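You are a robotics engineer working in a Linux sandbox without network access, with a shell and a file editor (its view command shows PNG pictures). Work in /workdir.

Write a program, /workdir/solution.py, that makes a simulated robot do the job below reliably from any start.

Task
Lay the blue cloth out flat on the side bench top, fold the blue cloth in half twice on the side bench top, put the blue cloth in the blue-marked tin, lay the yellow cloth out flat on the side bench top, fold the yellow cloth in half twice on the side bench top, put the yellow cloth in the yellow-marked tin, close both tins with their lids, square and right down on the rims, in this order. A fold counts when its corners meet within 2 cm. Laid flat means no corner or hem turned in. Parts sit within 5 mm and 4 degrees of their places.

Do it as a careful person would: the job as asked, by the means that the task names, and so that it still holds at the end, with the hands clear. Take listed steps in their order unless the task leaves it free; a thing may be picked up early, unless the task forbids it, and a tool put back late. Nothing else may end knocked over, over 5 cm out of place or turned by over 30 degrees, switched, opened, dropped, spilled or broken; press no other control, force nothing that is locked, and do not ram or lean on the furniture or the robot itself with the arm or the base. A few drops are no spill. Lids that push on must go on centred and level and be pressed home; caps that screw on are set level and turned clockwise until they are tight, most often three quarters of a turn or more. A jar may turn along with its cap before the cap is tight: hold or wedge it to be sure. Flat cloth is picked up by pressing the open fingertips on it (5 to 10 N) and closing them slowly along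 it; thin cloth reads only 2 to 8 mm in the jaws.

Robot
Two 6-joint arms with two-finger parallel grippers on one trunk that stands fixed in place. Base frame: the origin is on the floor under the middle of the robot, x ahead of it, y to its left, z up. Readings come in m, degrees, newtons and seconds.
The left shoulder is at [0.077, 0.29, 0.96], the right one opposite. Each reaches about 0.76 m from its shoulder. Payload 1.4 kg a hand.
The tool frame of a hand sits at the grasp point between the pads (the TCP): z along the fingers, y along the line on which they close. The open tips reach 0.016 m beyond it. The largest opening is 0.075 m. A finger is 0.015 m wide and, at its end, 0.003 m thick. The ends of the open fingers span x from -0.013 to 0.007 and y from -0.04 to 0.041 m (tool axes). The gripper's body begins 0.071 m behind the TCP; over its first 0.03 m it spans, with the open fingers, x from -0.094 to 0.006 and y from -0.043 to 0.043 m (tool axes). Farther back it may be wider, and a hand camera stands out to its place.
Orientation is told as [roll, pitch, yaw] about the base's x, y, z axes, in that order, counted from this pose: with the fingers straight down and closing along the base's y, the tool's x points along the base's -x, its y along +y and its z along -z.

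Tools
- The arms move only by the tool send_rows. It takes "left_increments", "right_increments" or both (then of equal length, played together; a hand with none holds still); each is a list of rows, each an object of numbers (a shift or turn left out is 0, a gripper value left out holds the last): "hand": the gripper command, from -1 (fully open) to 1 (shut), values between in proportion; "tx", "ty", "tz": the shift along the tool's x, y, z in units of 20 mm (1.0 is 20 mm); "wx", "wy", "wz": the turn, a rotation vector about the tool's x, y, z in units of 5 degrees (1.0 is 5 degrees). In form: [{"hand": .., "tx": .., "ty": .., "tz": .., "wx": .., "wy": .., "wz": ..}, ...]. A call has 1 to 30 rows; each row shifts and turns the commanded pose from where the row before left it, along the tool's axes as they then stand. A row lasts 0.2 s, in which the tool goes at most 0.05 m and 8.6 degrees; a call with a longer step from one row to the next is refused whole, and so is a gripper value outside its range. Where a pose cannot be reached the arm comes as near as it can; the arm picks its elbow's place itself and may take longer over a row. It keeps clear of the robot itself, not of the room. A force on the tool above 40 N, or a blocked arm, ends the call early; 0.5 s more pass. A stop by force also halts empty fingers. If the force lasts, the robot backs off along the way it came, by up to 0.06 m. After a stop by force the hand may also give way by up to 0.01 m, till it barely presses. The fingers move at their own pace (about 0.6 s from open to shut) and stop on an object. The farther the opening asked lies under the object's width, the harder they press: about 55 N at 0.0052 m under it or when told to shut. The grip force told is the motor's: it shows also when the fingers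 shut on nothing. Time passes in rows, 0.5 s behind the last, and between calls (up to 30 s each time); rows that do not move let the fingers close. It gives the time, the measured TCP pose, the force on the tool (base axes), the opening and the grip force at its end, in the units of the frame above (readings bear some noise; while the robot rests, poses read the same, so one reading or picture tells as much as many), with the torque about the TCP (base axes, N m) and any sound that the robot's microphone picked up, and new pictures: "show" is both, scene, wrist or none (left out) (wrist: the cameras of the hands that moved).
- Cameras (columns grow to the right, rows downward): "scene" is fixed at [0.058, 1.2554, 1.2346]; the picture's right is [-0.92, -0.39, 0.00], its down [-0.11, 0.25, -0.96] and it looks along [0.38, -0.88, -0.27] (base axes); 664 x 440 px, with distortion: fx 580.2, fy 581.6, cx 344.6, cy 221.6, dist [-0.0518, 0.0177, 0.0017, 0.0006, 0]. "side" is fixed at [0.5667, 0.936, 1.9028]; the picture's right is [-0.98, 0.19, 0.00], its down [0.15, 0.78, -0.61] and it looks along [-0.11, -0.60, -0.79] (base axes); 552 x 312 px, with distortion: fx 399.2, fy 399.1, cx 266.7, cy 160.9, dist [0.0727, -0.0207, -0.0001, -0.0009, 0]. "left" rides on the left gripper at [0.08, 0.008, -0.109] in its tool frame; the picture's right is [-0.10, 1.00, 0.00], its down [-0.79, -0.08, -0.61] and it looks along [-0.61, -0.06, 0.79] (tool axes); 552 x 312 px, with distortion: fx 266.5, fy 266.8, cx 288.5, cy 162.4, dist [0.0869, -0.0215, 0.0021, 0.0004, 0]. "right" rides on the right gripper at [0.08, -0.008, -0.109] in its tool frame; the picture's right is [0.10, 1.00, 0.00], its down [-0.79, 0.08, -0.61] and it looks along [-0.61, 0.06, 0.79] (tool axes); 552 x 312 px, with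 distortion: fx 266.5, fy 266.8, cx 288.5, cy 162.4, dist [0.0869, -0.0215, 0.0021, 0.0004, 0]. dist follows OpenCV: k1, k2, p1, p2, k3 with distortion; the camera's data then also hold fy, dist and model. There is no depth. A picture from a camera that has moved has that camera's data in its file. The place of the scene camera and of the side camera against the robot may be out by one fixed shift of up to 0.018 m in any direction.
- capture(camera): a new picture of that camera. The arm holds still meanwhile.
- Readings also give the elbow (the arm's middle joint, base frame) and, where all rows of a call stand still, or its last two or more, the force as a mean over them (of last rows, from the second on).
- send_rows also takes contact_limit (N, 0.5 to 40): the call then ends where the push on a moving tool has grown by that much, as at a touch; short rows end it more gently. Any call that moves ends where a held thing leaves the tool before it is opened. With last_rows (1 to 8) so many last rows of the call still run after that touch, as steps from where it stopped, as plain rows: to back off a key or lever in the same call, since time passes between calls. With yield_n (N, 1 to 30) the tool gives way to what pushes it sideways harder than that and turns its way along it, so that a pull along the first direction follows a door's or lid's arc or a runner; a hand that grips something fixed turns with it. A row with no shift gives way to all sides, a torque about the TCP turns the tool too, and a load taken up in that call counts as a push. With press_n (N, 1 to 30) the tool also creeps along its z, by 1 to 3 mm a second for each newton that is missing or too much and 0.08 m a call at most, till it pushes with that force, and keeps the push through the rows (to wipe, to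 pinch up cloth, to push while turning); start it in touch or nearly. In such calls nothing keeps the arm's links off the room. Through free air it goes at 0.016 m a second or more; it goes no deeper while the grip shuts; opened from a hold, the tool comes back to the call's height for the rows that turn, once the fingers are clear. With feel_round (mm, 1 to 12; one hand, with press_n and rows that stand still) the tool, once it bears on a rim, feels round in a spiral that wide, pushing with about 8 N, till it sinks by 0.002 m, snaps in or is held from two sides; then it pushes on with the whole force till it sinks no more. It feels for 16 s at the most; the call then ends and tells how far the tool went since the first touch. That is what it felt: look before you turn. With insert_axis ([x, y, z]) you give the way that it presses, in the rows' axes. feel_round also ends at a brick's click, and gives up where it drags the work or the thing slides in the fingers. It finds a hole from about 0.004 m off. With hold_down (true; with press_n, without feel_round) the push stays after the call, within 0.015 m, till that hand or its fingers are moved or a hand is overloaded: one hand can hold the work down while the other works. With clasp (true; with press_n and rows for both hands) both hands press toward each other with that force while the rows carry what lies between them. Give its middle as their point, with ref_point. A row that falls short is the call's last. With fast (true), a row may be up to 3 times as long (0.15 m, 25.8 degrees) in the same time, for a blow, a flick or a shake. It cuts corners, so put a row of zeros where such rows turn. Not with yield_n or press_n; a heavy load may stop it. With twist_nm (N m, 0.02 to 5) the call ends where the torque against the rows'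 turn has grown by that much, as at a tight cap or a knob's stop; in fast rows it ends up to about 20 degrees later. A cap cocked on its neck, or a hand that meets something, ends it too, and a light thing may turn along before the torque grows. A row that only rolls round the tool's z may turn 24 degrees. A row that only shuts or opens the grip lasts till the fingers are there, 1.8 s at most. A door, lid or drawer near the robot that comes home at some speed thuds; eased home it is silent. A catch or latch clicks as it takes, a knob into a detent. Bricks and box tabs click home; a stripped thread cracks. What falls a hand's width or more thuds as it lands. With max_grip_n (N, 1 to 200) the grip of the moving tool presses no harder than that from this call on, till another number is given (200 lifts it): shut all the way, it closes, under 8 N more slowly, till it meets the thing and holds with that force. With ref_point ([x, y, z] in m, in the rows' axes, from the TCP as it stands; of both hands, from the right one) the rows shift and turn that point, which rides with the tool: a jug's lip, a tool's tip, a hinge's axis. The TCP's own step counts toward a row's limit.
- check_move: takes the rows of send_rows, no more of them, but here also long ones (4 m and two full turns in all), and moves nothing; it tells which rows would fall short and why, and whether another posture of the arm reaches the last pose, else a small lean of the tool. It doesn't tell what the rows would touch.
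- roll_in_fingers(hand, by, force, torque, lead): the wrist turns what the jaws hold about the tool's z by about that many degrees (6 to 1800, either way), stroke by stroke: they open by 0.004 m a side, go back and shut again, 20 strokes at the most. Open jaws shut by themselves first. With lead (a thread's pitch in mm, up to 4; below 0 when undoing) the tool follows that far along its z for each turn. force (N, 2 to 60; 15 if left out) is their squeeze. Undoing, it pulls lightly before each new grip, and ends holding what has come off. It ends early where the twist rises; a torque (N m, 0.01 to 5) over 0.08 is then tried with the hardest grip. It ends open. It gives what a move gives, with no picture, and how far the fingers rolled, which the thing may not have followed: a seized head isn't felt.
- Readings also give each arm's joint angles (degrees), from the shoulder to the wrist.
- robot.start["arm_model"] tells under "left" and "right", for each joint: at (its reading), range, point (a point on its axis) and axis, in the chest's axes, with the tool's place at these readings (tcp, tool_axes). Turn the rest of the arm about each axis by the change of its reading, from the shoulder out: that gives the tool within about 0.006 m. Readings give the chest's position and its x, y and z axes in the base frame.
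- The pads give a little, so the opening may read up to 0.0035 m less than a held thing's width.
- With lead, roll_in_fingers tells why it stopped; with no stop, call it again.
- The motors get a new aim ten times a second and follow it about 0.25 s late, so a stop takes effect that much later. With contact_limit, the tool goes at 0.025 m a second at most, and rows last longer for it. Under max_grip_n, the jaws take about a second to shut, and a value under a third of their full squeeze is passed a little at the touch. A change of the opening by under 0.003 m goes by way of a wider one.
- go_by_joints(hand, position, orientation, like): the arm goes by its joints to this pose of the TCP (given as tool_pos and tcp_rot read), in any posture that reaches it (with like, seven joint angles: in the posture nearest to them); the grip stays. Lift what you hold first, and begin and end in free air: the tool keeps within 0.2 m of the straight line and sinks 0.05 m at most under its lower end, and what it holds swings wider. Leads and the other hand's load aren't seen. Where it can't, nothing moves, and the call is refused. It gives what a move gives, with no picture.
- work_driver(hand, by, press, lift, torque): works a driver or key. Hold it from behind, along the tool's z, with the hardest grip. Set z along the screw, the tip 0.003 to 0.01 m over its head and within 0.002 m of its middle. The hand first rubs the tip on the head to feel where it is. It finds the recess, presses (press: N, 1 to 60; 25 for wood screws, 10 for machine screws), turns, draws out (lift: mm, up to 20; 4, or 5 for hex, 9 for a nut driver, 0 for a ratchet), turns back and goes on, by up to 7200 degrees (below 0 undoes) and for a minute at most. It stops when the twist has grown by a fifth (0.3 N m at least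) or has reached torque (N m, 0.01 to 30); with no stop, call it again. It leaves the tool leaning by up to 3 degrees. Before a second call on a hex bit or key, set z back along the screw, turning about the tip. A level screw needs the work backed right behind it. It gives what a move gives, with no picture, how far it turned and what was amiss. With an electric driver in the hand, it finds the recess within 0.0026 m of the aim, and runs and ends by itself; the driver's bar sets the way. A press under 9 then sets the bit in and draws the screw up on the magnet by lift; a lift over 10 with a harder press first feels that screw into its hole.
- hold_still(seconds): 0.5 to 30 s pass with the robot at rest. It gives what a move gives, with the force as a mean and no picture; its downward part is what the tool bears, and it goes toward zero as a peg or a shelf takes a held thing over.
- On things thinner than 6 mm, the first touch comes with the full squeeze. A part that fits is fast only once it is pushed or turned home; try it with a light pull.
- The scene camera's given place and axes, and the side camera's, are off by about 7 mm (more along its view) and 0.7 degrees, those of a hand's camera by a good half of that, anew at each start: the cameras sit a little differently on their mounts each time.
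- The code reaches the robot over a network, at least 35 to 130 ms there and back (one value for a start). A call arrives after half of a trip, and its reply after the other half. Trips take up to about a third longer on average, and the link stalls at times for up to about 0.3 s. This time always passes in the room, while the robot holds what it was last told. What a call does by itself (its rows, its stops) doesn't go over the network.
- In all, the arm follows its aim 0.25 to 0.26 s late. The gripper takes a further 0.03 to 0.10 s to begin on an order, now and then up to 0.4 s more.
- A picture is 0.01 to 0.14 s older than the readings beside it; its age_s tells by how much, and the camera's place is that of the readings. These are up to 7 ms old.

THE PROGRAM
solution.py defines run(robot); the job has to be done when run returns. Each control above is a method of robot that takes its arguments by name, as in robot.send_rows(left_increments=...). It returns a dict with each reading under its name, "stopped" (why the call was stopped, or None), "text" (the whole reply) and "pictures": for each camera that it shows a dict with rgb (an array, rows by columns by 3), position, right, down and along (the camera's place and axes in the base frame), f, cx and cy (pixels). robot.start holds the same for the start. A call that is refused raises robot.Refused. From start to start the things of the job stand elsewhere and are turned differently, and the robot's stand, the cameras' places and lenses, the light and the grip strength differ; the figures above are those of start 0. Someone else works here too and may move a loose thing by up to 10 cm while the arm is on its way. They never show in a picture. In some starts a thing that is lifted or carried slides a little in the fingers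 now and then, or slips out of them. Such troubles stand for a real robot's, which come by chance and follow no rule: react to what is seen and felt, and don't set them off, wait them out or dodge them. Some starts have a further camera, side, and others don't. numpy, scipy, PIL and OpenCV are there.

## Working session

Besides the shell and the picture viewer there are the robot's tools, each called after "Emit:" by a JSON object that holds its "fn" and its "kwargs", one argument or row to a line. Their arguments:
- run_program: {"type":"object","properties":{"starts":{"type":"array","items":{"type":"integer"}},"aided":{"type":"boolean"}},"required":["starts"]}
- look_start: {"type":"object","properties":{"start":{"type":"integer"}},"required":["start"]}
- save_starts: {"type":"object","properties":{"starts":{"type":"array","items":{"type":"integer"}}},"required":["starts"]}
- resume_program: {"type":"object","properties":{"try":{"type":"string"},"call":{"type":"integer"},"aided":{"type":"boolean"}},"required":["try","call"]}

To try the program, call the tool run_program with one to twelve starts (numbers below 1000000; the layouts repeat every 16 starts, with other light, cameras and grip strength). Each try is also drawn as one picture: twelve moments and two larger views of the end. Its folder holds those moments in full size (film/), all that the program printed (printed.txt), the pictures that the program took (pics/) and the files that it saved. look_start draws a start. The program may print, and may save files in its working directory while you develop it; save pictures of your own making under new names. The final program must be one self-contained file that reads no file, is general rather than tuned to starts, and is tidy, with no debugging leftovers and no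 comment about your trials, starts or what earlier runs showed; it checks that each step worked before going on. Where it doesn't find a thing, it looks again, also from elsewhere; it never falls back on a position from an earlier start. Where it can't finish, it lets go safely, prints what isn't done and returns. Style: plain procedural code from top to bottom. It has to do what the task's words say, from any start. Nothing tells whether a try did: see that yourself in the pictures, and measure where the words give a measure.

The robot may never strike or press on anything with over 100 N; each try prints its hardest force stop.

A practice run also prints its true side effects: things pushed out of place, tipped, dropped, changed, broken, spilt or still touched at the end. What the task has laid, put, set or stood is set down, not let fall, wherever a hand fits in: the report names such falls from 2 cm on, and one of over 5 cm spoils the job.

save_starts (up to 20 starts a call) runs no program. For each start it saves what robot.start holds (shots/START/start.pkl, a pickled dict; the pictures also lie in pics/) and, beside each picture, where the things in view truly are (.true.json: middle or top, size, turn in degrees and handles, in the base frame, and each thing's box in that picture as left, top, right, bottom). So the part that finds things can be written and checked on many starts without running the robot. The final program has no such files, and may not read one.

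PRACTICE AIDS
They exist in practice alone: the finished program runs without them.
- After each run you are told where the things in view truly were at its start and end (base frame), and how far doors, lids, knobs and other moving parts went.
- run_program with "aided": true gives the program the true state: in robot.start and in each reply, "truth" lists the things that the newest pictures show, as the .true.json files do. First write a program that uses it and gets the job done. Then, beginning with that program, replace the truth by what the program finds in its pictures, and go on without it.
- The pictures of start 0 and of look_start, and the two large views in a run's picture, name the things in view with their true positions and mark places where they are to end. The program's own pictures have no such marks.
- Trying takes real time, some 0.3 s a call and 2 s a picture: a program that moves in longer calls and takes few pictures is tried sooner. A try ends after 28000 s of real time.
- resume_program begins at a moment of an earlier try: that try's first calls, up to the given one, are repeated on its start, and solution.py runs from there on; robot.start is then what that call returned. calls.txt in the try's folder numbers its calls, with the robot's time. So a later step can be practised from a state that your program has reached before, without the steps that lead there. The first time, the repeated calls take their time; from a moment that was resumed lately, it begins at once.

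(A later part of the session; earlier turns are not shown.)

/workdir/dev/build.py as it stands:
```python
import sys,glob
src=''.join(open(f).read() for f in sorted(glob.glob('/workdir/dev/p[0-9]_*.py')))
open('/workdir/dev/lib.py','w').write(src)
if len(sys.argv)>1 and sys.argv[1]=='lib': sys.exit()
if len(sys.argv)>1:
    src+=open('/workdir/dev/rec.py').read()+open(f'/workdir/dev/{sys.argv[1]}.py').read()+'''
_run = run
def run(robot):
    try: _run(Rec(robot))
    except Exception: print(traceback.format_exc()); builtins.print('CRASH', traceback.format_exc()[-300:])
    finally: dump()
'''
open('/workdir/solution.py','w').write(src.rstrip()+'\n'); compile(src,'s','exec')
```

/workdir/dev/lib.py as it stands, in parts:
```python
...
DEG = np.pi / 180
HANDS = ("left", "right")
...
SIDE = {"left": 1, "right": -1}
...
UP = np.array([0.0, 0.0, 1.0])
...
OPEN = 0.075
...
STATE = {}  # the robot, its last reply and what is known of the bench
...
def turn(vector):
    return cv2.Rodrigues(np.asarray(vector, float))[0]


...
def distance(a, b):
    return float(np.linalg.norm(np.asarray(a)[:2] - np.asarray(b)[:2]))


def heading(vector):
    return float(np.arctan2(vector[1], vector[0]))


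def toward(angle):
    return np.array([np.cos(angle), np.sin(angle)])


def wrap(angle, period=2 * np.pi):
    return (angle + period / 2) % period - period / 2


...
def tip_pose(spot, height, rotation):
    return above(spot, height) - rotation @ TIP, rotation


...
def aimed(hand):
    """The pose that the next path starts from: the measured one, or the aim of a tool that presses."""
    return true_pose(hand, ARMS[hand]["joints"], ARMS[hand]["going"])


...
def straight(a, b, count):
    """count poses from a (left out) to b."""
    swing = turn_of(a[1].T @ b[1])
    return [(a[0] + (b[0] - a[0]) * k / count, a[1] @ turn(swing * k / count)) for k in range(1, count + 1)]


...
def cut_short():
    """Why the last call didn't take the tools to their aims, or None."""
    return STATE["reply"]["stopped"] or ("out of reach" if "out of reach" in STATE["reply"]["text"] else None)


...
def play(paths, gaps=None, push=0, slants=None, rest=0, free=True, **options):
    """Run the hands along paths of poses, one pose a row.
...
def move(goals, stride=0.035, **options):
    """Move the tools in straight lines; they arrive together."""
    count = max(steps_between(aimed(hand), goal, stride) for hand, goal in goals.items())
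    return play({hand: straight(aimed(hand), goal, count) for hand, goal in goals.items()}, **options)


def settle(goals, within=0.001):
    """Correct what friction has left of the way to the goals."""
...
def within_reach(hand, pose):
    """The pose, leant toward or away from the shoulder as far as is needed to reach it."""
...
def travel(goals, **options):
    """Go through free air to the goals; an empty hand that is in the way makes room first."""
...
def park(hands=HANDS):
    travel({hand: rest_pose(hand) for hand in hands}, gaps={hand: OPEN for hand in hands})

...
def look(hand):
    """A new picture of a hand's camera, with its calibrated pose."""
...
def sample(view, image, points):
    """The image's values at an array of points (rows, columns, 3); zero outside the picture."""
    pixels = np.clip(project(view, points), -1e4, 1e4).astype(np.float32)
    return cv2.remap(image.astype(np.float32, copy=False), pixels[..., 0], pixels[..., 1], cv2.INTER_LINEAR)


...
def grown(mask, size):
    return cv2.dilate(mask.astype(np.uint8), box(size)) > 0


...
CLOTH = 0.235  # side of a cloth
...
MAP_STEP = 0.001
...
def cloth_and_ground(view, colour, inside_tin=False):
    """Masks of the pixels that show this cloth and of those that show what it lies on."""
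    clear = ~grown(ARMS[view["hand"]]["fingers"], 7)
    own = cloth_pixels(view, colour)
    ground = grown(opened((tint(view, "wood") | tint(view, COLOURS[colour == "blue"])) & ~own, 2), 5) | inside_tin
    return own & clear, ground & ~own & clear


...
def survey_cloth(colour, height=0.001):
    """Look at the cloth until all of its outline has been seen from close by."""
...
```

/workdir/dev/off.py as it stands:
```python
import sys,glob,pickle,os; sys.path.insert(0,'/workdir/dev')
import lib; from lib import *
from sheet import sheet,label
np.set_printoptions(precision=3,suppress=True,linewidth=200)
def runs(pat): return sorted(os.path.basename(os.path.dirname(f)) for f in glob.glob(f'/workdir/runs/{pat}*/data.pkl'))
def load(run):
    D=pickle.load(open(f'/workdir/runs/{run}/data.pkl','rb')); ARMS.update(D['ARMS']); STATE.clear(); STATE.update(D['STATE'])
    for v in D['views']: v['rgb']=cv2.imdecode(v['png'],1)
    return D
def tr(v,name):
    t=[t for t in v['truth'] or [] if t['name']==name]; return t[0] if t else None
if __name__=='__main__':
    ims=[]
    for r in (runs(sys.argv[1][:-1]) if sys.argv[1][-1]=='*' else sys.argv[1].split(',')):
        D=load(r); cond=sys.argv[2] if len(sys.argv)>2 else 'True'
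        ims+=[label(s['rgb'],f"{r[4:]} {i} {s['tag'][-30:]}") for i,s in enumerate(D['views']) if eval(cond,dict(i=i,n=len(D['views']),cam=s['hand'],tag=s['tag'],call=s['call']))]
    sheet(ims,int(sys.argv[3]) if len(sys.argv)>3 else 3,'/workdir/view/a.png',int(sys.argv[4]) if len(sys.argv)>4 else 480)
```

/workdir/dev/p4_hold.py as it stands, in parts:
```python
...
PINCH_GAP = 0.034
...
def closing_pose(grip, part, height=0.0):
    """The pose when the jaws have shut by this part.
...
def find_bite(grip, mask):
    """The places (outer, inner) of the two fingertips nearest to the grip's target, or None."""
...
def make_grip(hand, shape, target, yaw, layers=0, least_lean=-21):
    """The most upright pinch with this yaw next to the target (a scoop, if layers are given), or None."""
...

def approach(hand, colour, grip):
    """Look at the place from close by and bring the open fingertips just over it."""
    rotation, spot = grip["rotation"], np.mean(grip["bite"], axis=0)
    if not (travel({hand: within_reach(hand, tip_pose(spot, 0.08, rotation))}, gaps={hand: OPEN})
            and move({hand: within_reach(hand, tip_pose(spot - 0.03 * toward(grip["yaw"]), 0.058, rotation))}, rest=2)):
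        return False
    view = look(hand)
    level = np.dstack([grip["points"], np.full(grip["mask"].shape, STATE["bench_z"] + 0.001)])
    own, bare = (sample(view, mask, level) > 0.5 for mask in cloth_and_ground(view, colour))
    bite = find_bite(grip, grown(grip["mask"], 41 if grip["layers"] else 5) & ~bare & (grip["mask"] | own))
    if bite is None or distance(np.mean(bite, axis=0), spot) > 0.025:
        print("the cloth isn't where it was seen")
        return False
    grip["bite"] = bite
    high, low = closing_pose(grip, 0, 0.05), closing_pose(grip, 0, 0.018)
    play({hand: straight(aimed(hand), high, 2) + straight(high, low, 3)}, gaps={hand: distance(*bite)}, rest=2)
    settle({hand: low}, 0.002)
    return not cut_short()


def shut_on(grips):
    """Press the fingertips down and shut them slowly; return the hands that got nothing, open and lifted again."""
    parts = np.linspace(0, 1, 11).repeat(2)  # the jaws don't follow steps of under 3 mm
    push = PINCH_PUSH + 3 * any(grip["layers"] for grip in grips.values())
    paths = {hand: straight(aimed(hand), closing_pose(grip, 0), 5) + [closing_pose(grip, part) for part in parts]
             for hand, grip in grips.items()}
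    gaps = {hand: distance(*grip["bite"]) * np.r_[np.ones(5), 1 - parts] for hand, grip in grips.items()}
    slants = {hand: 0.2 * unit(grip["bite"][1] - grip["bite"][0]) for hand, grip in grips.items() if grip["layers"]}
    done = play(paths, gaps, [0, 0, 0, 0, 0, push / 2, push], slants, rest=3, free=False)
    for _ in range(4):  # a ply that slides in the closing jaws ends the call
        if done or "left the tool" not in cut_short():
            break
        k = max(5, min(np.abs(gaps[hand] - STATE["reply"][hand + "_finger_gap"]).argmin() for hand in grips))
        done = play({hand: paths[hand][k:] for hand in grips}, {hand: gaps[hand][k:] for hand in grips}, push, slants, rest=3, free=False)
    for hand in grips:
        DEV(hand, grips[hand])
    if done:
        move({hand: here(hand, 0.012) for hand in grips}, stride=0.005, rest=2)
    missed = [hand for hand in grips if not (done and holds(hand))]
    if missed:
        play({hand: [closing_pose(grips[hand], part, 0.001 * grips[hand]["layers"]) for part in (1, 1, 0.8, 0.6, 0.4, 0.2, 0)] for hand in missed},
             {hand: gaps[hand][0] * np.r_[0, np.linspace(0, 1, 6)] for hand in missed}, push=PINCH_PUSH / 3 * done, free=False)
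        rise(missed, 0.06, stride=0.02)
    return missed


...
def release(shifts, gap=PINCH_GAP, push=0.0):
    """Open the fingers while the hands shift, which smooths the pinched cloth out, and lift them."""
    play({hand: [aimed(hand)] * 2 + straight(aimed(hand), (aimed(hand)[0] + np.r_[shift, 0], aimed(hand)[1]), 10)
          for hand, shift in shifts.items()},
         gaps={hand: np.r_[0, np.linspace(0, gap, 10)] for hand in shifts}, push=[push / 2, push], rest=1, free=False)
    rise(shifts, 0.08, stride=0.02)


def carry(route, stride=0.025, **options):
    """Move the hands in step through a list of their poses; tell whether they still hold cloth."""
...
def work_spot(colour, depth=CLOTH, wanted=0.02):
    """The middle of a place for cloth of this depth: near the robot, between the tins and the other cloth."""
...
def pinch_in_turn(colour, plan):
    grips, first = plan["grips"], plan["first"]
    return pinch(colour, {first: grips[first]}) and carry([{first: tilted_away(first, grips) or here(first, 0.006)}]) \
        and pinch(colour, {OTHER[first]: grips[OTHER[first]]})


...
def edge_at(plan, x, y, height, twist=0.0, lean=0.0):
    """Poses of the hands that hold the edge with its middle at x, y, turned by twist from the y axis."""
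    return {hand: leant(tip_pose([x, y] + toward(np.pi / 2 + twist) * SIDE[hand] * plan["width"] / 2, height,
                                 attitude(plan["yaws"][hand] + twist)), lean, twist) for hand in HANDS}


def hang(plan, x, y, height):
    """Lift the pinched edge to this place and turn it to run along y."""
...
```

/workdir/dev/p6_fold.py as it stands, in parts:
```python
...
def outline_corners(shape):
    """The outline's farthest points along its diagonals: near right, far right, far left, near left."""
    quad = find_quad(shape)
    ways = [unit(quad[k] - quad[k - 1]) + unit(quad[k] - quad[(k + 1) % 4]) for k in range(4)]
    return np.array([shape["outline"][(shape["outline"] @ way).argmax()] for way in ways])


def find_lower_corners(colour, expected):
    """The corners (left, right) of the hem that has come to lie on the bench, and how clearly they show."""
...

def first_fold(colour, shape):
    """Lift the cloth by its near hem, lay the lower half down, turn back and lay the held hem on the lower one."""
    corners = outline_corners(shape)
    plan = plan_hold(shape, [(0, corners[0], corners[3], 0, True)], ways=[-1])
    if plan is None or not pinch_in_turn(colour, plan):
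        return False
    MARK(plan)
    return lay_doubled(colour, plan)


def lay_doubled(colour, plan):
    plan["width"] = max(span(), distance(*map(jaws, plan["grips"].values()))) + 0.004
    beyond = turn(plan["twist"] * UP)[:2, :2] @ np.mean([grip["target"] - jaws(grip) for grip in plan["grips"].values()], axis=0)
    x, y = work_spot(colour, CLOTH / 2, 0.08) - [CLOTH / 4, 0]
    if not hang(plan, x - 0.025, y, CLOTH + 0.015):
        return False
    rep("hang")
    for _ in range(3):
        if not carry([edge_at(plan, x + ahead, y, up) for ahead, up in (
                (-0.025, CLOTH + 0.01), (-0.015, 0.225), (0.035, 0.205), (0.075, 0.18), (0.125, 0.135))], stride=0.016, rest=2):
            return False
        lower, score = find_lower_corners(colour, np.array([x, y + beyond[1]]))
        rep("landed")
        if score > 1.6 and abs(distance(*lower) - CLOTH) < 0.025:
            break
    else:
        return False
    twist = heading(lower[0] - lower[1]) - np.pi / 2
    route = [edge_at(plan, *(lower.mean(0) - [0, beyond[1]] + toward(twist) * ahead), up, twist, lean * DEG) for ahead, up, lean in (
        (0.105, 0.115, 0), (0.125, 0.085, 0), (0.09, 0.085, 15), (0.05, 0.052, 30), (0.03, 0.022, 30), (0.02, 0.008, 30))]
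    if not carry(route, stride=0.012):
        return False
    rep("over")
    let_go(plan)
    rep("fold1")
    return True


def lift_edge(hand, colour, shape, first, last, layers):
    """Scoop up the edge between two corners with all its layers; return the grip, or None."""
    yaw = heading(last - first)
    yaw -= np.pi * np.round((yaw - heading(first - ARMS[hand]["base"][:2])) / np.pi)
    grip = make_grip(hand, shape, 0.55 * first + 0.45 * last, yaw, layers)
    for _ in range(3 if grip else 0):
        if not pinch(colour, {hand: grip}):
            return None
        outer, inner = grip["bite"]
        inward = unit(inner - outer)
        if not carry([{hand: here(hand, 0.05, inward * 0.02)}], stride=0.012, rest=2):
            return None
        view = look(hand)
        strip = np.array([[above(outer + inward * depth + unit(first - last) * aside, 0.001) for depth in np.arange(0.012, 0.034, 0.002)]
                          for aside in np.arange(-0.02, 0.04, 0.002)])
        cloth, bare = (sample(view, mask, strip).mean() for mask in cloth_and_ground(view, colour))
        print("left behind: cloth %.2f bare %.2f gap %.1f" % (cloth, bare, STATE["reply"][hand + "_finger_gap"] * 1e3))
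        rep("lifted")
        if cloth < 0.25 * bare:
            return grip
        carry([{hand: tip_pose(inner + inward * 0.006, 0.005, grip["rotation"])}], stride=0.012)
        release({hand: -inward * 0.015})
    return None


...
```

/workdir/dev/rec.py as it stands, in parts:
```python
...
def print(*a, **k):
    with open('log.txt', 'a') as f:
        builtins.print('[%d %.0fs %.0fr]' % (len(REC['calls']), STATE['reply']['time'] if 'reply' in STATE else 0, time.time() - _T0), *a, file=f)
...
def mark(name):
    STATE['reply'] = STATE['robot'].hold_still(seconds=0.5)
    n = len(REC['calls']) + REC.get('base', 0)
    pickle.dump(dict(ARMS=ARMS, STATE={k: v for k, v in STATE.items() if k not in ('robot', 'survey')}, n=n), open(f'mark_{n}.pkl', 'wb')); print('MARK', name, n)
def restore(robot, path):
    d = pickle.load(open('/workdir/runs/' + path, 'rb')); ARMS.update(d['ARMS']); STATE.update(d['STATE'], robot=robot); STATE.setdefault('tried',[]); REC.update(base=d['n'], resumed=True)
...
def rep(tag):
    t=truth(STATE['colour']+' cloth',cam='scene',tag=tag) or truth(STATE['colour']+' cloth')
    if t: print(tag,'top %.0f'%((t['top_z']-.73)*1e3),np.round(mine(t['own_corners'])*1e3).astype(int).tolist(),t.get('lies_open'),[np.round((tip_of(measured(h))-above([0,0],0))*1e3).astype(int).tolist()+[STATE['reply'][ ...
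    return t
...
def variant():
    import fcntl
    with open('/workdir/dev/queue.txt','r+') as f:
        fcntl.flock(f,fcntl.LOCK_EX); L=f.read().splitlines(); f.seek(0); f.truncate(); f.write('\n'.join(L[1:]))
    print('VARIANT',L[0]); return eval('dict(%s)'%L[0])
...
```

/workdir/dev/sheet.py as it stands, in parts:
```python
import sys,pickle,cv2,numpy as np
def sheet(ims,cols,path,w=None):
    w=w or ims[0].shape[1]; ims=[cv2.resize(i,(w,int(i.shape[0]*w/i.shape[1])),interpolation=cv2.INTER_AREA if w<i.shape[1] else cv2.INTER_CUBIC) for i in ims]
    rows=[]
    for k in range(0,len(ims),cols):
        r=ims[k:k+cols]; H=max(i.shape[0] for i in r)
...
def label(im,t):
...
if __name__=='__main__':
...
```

View /workdir/view/a.png

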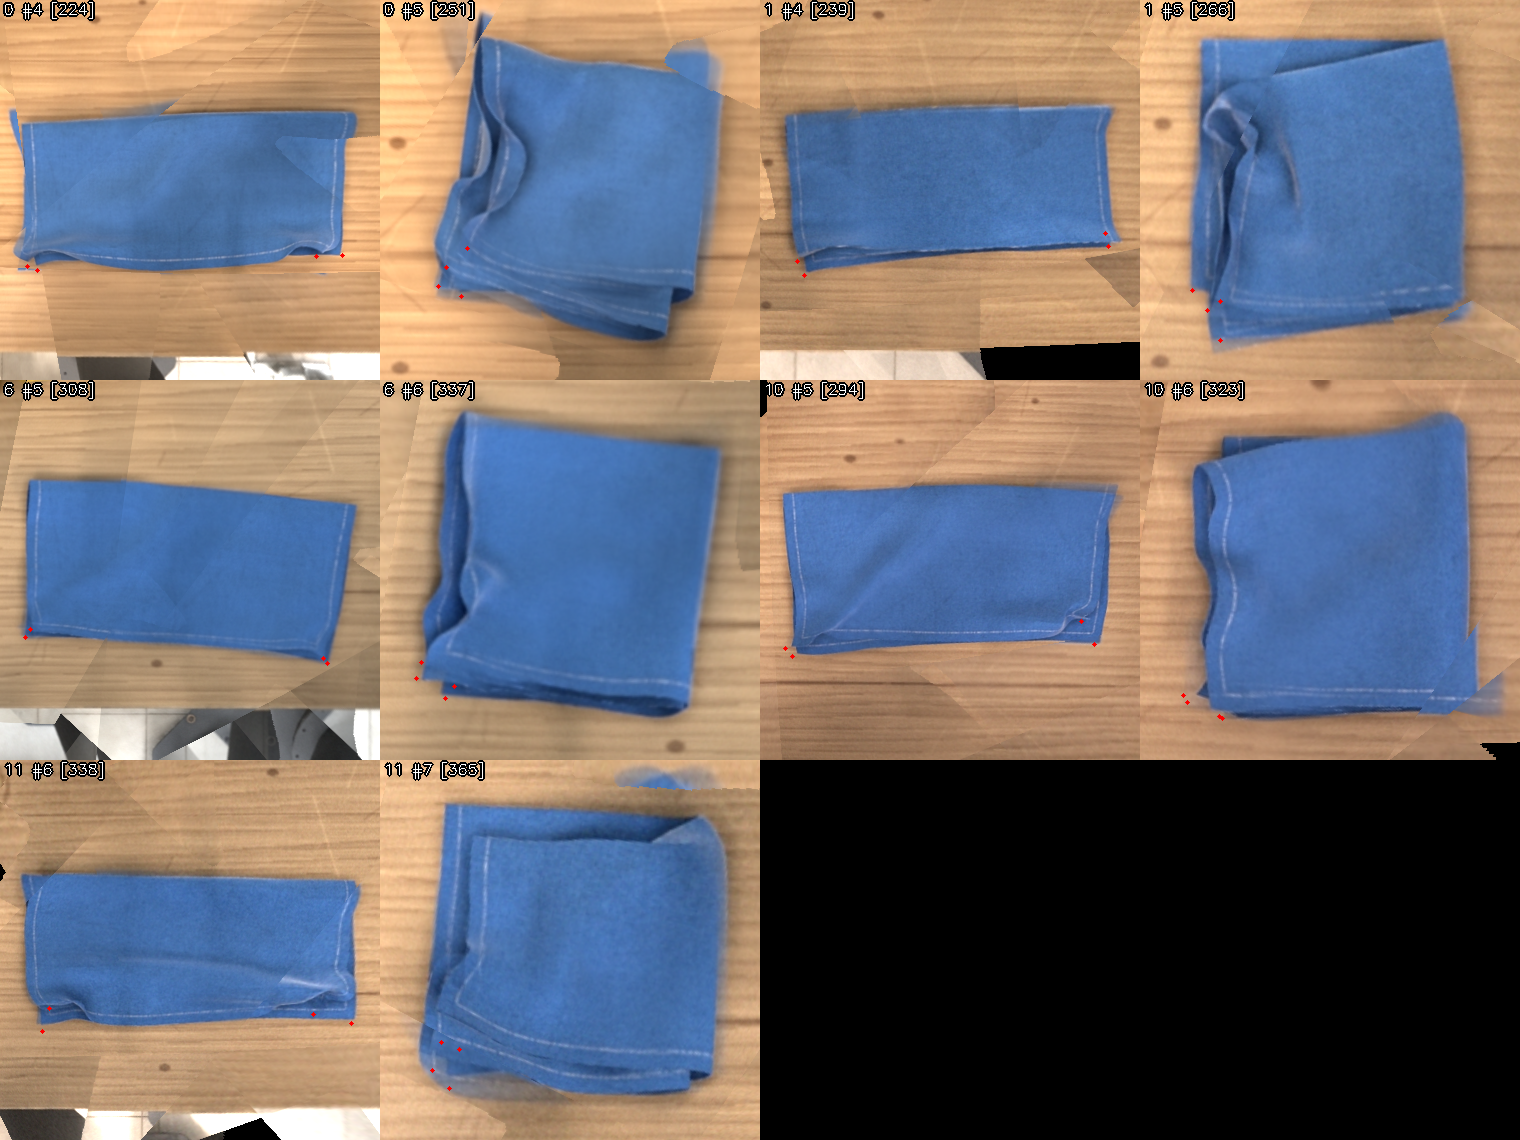

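```bash
cd /workdir; mkdir -p old; cp dev/p4_hold.py dev/p5_flat.py dev/p6_fold.py old/; python3 - <<'E'
s=open('dev/p4_hold.py').read()
a=s.index('def approach'); b=s.index('def shut_on')
s=s[:a]+'''def follow_edge(grip, own, bare):
    """Shift the grip's target and mask to where the cloth's edge shows now; tell whether it was found."""
    row, column = np.round((grip["target"] - grip["points"][0, 0]) / MAP_STEP).astype(int) + 60
    pattern = np.pad(grip["mask"] - 0.5, 60)[row - 25:row + 26, column - 25:column + 26]
    pattern = np.where(pattern > 0, 1 / max((pattern > 0).sum(), 1), -1 / max((pattern <= 0).sum(), 1)) / 2
    area = np.pad(own * 1.0 - bare, 60)[row - 60:row + 61, column - 60:column + 61]
    score = cv2.matchTemplate(area.astype(np.float32), pattern.astype(np.float32), cv2.TM_CCORR)
    shifts = np.indices(score.shape) - 35
    shift = shifts.reshape(2, -1)[:, (score - 0.004 * np.hypot(*shifts)).argmax()]
    print("   follow", shift, "%.2f" % score.max())
    mask = ndimage.shift(grip["mask"], shift, order=0, mode="nearest")
    grip.update(target=grip["target"] + shift * MAP_STEP, mask=grown(mask, 15) & ~bare & (mask | own))
    return score.max() > 0.45


def approach(hand, colour, grip):
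    """Look at the place from close by and bring the open fingertips just over it."""
    rotation, spot = grip["rotation"], np.mean(grip["bite"], axis=0)
    if not (travel({hand: within_reach(hand, tip_pose(spot, 0.08, rotation))}, gaps={hand: OPEN})
            and move({hand: within_reach(hand, tip_pose(spot - 0.03 * toward(grip["yaw"]), 0.058, rotation))}, rest=2)):
        return False
    view = look(hand)
    level = np.dstack([grip["points"], np.full(grip["mask"].shape, STATE["bench_z"] + 0.001)])
    found = follow_edge(grip, *(sample(view, mask, level) > 0.5 for mask in cloth_and_ground(view, colour)))
    bite = find_bite(grip, grip["mask"]) if found else None
    if bite is None:
        print("the cloth isn't where it was seen")
        return False
    grip["bite"] = bite
    high, low = closing_pose(grip, 0, 0.05), closing_pose(grip, 0, 0.018)
    play({hand: straight(aimed(hand), high, 2) + straight(high, low, 3)}, gaps={hand: distance(*bite)}, rest=2)
    settle({hand: low}, 0.002)
    return not cut_short()


'''+s[b:]
open('dev/p4_hold.py','w').write(s)

s=open('dev/p6_fold.py').read()
a=s.index('def first_fold'); b=s.index('def lift_edge')
s=s[:a]+'''def first_fold(colour, shape):
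    """Lift the cloth by its near corners, lay the lower half down, turn back and lay the held corners on the lower ones."""
    ends = outline_corners(shape)[[3, 0]]
    twist = wrap(np.pi / 2 - heading(ends[0] - ends[1]))
    plan = dict(yaws={hand: SIDE[hand] * SKEW for hand in HANDS}, twist=twist, first="right")
    plan["grips"] = grips = {hand: make_grip(hand, shape, end, plan["yaws"][hand] - twist) for hand, end in zip(HANDS, ends)}
    if not (all(grips.values()) and pinch_in_turn(colour, plan)):
        return False
    rep("pinched")
    inset = np.array([turn(twist * UP)[:2, :2] @ (grips[hand]["bite"][1] - grips[hand]["target"]) for hand in HANDS])
    plan["width"] = CLOTH + inset[0, 1] - inset[1, 1] + 0.006
    deep, aside = inset.mean(0)
    x, y = work_spot(colour, CLOTH / 2, 0.08) - [CLOTH / 4, 0]
    if not hang(plan, x - 0.025, y, CLOTH + 0.03 - deep):
        return False
    rep("hang")
    for _ in range(3):
        if not (carry([edge_at(plan, x + ahead, y, up - deep) for ahead, up in (
                (-0.025, CLOTH + 0.03), (-0.015, 0.245), (0.035, 0.225), (0.075, 0.2), (0.125, 0.155))], stride=0.016)
                and carry([edge_at(plan, x + ahead, y, up) for ahead, up in (
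                    (0.135, 0.12 - deep), (0.1, 0.105 - deep), (0.05 + deep, 0.055))], stride=0.012, rest=2)):
            return False
        lower, score = find_lower_corners(colour, np.array([x, y - aside]))
        rep("landed")
        if score > 1.6 and abs(distance(*lower) - CLOTH) < 0.015:
            break
    else:
        return False
    twist = heading(lower[0] - lower[1]) - np.pi / 2
    plan["width"] -= 0.004
    if not carry([edge_at(plan, *(lower.mean(0) + [0, aside] + toward(twist) * (deep + ahead)), up, twist) for ahead, up in (
            (0.02, 0.03), (0.004, 0.012), (0.002, 0.001))], stride=0.008):
        return False
    rep("over")
    release({hand: toward(plan["yaws"][hand] + twist + SIDE[hand] * np.pi / 2) * 0.6 * PINCH_GAP for hand in HANDS}, push=4)
    rep("fold1")
    return True


'''+s[b:]
open('dev/p6_fold.py','w').write(s)
E
cat > dev/x_f1.py <<'E'

def run(robot):
    V=variant(); restore(robot,V['m']); globals().update(SKEW=V['skew']*DEG); colour='blue'; shape=STATE['shape']
    if not first_fold(colour,shape): return
    park(['right']); STATE['shape']=shape=survey_cloth(colour); mark('fold1')
E
M="m='047_start0/mark_183.pkl'"; printf "$M,skew=0\n$M,skew=45\n$M,skew=22\n" > dev/queue.txt; python3 dev/build.py x_f1
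```

```text
(no output)
```

Emit:
{"fn": "resume_program", "kwargs": {
  "try": "047_start0",
  "call": 183,
  "aided": true
}}

```text
start 0: the program ran to its end; ended at 490 s after 52 calls; force stops 0; side effects: blue polisher is still touched; picture: runs/051_start0/film.png
truly, at the start (base frame, m): blue cloth middle [0.391, 0.293, 0.744], its own corners [[0.364, 0.39, 0.733], [0.393, 0.325, 0.731], [0.427, 0.254, 0.742], [0.334, 0.336, 0.731]], 29% lying open; side bench top top [0.534, -0.04, 0.73], turned -90.0 degrees; blue-marked tin top [0.404, -0.22, 0.733], turned -90.0 degrees; yellow cloth middle [0.631, 0.311, 0.746], its own corners [[0.539, 0.385, 0.738], [0.576, 0.339, 0.731], [0.733, 0.276, 0.731], [0.698, 0.356, 0.732]], 30% lying open; yellow-marked tin top [0.586, -0.22, 0.733], turned -90.0 degrees; square tin lid middle [0.395, -0.431, 0.747], turned -93.0 degrees; square tin lid middle [0.638, -0.43, 0.747], turned 92.0 degrees; strapped tin pair middle [0.495, -0.22, 0.75], turned -90.0 degrees
truly, at the end (base frame, m): blue cloth middle [0.461, 0.067, 0.754], its own corners [[0.488, -0.075, 0.734], [0.374, 0.0, 0.775], [0.384, 0.165, 0.77], [0.438, 0.154, 0.738]], 52% lying open; side bench top top [0.534, -0.04, 0.73], turned -90.0 degrees; blue-marked tin top [0.404, -0.22, 0.733], turned -90.0 degrees; yellow cloth middle [0.631, 0.311, 0.746], its own corners [[0.539, 0.385, 0.738], [0.576, 0.339, 0.731], [0.733, 0.276, 0.731], [0.698, 0.356, 0.732]], 30% lying open; yellow-marked tin top [0.586, -0.22, 0.733], turned -90.0 degrees; square tin lid middle [0.395, -0.431, 0.747], turned -93.0 degrees; square tin lid middle [0.638, -0.43, 0.747], turned 92.0 degrees; strapped tin pair middle [0.495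, -0.22, 0.75], turned -90.0 degrees
```

Emit:
{"fn": "resume_program", "kwargs": {
  "try": "047_start0",
  "call": 183,
  "aided": true
}}

```text
start 0: the program ran to its end; ended at 458 s after 35 calls; force stops 0; side effects: blue polisher is still touched; picture: runs/052_start0/film.png
truly, at the start (base frame, m): blue cloth middle [0.391, 0.293, 0.744], its own corners [[0.364, 0.39, 0.733], [0.393, 0.325, 0.731], [0.427, 0.254, 0.742], [0.334, 0.336, 0.731]], 29% lying open; side bench top top [0.534, -0.04, 0.73], turned -90.0 degrees; blue-marked tin top [0.404, -0.22, 0.733], turned -90.0 degrees; yellow cloth middle [0.631, 0.311, 0.746], its own corners [[0.539, 0.385, 0.738], [0.576, 0.339, 0.731], [0.733, 0.276, 0.731], [0.698, 0.356, 0.732]], 30% lying open; yellow-marked tin top [0.586, -0.22, 0.733], turned -90.0 degrees; square tin lid middle [0.395, -0.431, 0.747], turned -93.0 degrees; square tin lid middle [0.638, -0.43, 0.747], turned 92.0 degrees; strapped tin pair middle [0.495, -0.22, 0.75], turned -90.0 degrees
truly, at the end (base frame, m): blue cloth middle [0.443, 0.078, 0.748], its own corners [[0.407, -0.047, 0.731], [0.411, -0.011, 0.768], [0.415, 0.191, 0.786], [0.398, 0.19, 0.735]], 43% lying open; side bench top top [0.534, -0.04, 0.73], turned -90.0 degrees; blue-marked tin top [0.404, -0.22, 0.733], turned -90.0 degrees; yellow cloth middle [0.631, 0.311, 0.746], its own corners [[0.539, 0.385, 0.738], [0.576, 0.339, 0.731], [0.733, 0.276, 0.731], [0.698, 0.356, 0.732]], 30% lying open; yellow-marked tin top [0.586, -0.22, 0.733], turned -90.0 degrees; square tin lid middle [0.395, -0.431, 0.747], turned -93.0 degrees; square tin lid middle [0.638, -0.43, 0.747], turned 92.0 degrees; strapped tin pair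 middle [0.495, -0.22, 0.75], turned -90.0 degrees
```

```bash
cd /workdir; for R in $(ls runs|tail -2); do dev/L $R . 170 | grep -v "cpu\|cut short"; done; python3 dev/off.py 051_start0,052_start0 "'lower' in tag or tag=='hang' or i==n-2" 4 400
```

```text
== 051_start0
[0] VARIANT m='047_start0/mark_183.pkl',skew=0
[5] follow [3 1] 0.95
[9] pinch right [ 0.32 -0.05] yaw 6 lean 0 corner 1 off 11 gap 1.9 tilt 0.0 outer -1,1.4 inner 1,1.4 F -2,10 T -0.01
[14] follow [ -7 -11] 0.99
[20] pinch left [0.29 0.16] yaw 6 lean 0 corner 2 off 7 gap 0.0 tilt -0.1 outer 1,0.5 inner 1,0.5 F 0,8 T -0.03
[28] follow [-1 -2] 0.98
[33] pinch left [0.29 0.16] yaw 6 lean 0 corner 2 off 18 gap 1.8 tilt 1.2 outer 4,0.6 inner 5,0.6 F 1,12 T -0.03
[35] pinched top 28 [[543, -51, 1], [314, -38, 1], [289, 141, 1], [524, 185, 4]] 0.87 [[298, 134, 14, 0.0018], [329, -21, 7, 0.0019]]
[37] hang top 282 [[296, -35, 90], [286, -3, 253], [299, 168, 243], [352, 163, 59]] 0.25 [[309, 163, 257, 0.0018], [306, 7, 268, 0.0019]]
[41] lower corners [[385.0, 152.0], [385.0, -3.0]] [1.02 1.2 ] expected [336 84.]
[42] landed top 77 [[478, -72, 1], [373, -4, 49], [379, 166, 40], [439, 158, 6]] 0.55 [[389, 162, 55, 0.0018], [390, 6, 62, 0.0019]]
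[46] lower corners [[385.0, 152.0], [385.0, 1.0]] [1.01 1.16] expected [336 84.]
[47] landed top 78 [[466, -51, 18], [373, -1, 48], [380, 165, 40], [435, 156, 7]] 0.49 [[389, 162, 54, 0.0018], [390, 6, 63, 0.0019]]
[51] lower corners [[385.0, 152.0], [385.0, 1.0]] [1.02 1.27] expected [336 84.]
[52] landed top 75 [[486, -75, 4], [371, -1, 45], [379, 164, 40], [433, 154, 8]] 0.52 [[389, 160, 54, 0.0018], [389, 4, 60, 0.0019]]
== 052_start0
[0] VARIANT m='047_start0/mark_183.pkl',skew=45
[5] follow [-1 0] 0.92
[8] pinch right [ 0.32 -0.05] yaw -39 lean 0 corner 1 off 6 gap 1.9 tilt 0.0 outer -2,1.5 inner -0,1.5 F -1,10 T 0.00
[13] follow [-4 -3] 0.96
[16] pinch left [0.29 0.17] yaw 51 lean 0 corner 2 off 16 gap 0.6 tilt 0.4 outer -0,0.4 inner 0,0.4 F 0,12 T -0.05
[18] pinched top 24 [[539, -47, 1], [326, -42, 1], [308, 169, 17], [521, 187, 3]] 0.9 [[315, 152, 14, 0.0006], [339, -29, 5, 0.0019]]
[20] hang top 248 [[327, -43, 49], [302, -13, 220], [304, 191, 236], [331, 194, 47]] 0.25 [[311, 175, 236, 0.0006], [313, -9, 237, 0.0019]]
[24] lower corners [[385.0, 187.0], [385.0, 4.0]] [1.08 1.39] expected [336 81.]
[25] landed top 65 [[413, -50, 1], [406, -12, 38], [410, 191, 55], [396, 186, 5]] 0.44 [[416, 173, 53, 0.0006], [415, -9, 53, 0.0019]]
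[29] lower corners [[385.0, 190.0], [385.0, 3.0]] [1.22 1.36] expected [336 81.]
[30] landed top 66 [[405, -48, 1], [406, -12, 38], [409, 191, 55], [394, 188, 6]] 0.43 [[416, 173, 54, 0.0006], [415, -9, 54, 0.0019]]
[34] lower corners [[385.0, 191.0], [385.0, 4.0]] [1.24 1.31] expected [336 81.]
[35] landed top 66 [[404, -47, 1], [408, -11, 38], [410, 191, 56], [393, 190, 5]] 0.43 [[416, 174, 53, 0.0006], [416, -8, 54, 0.0019]]
```

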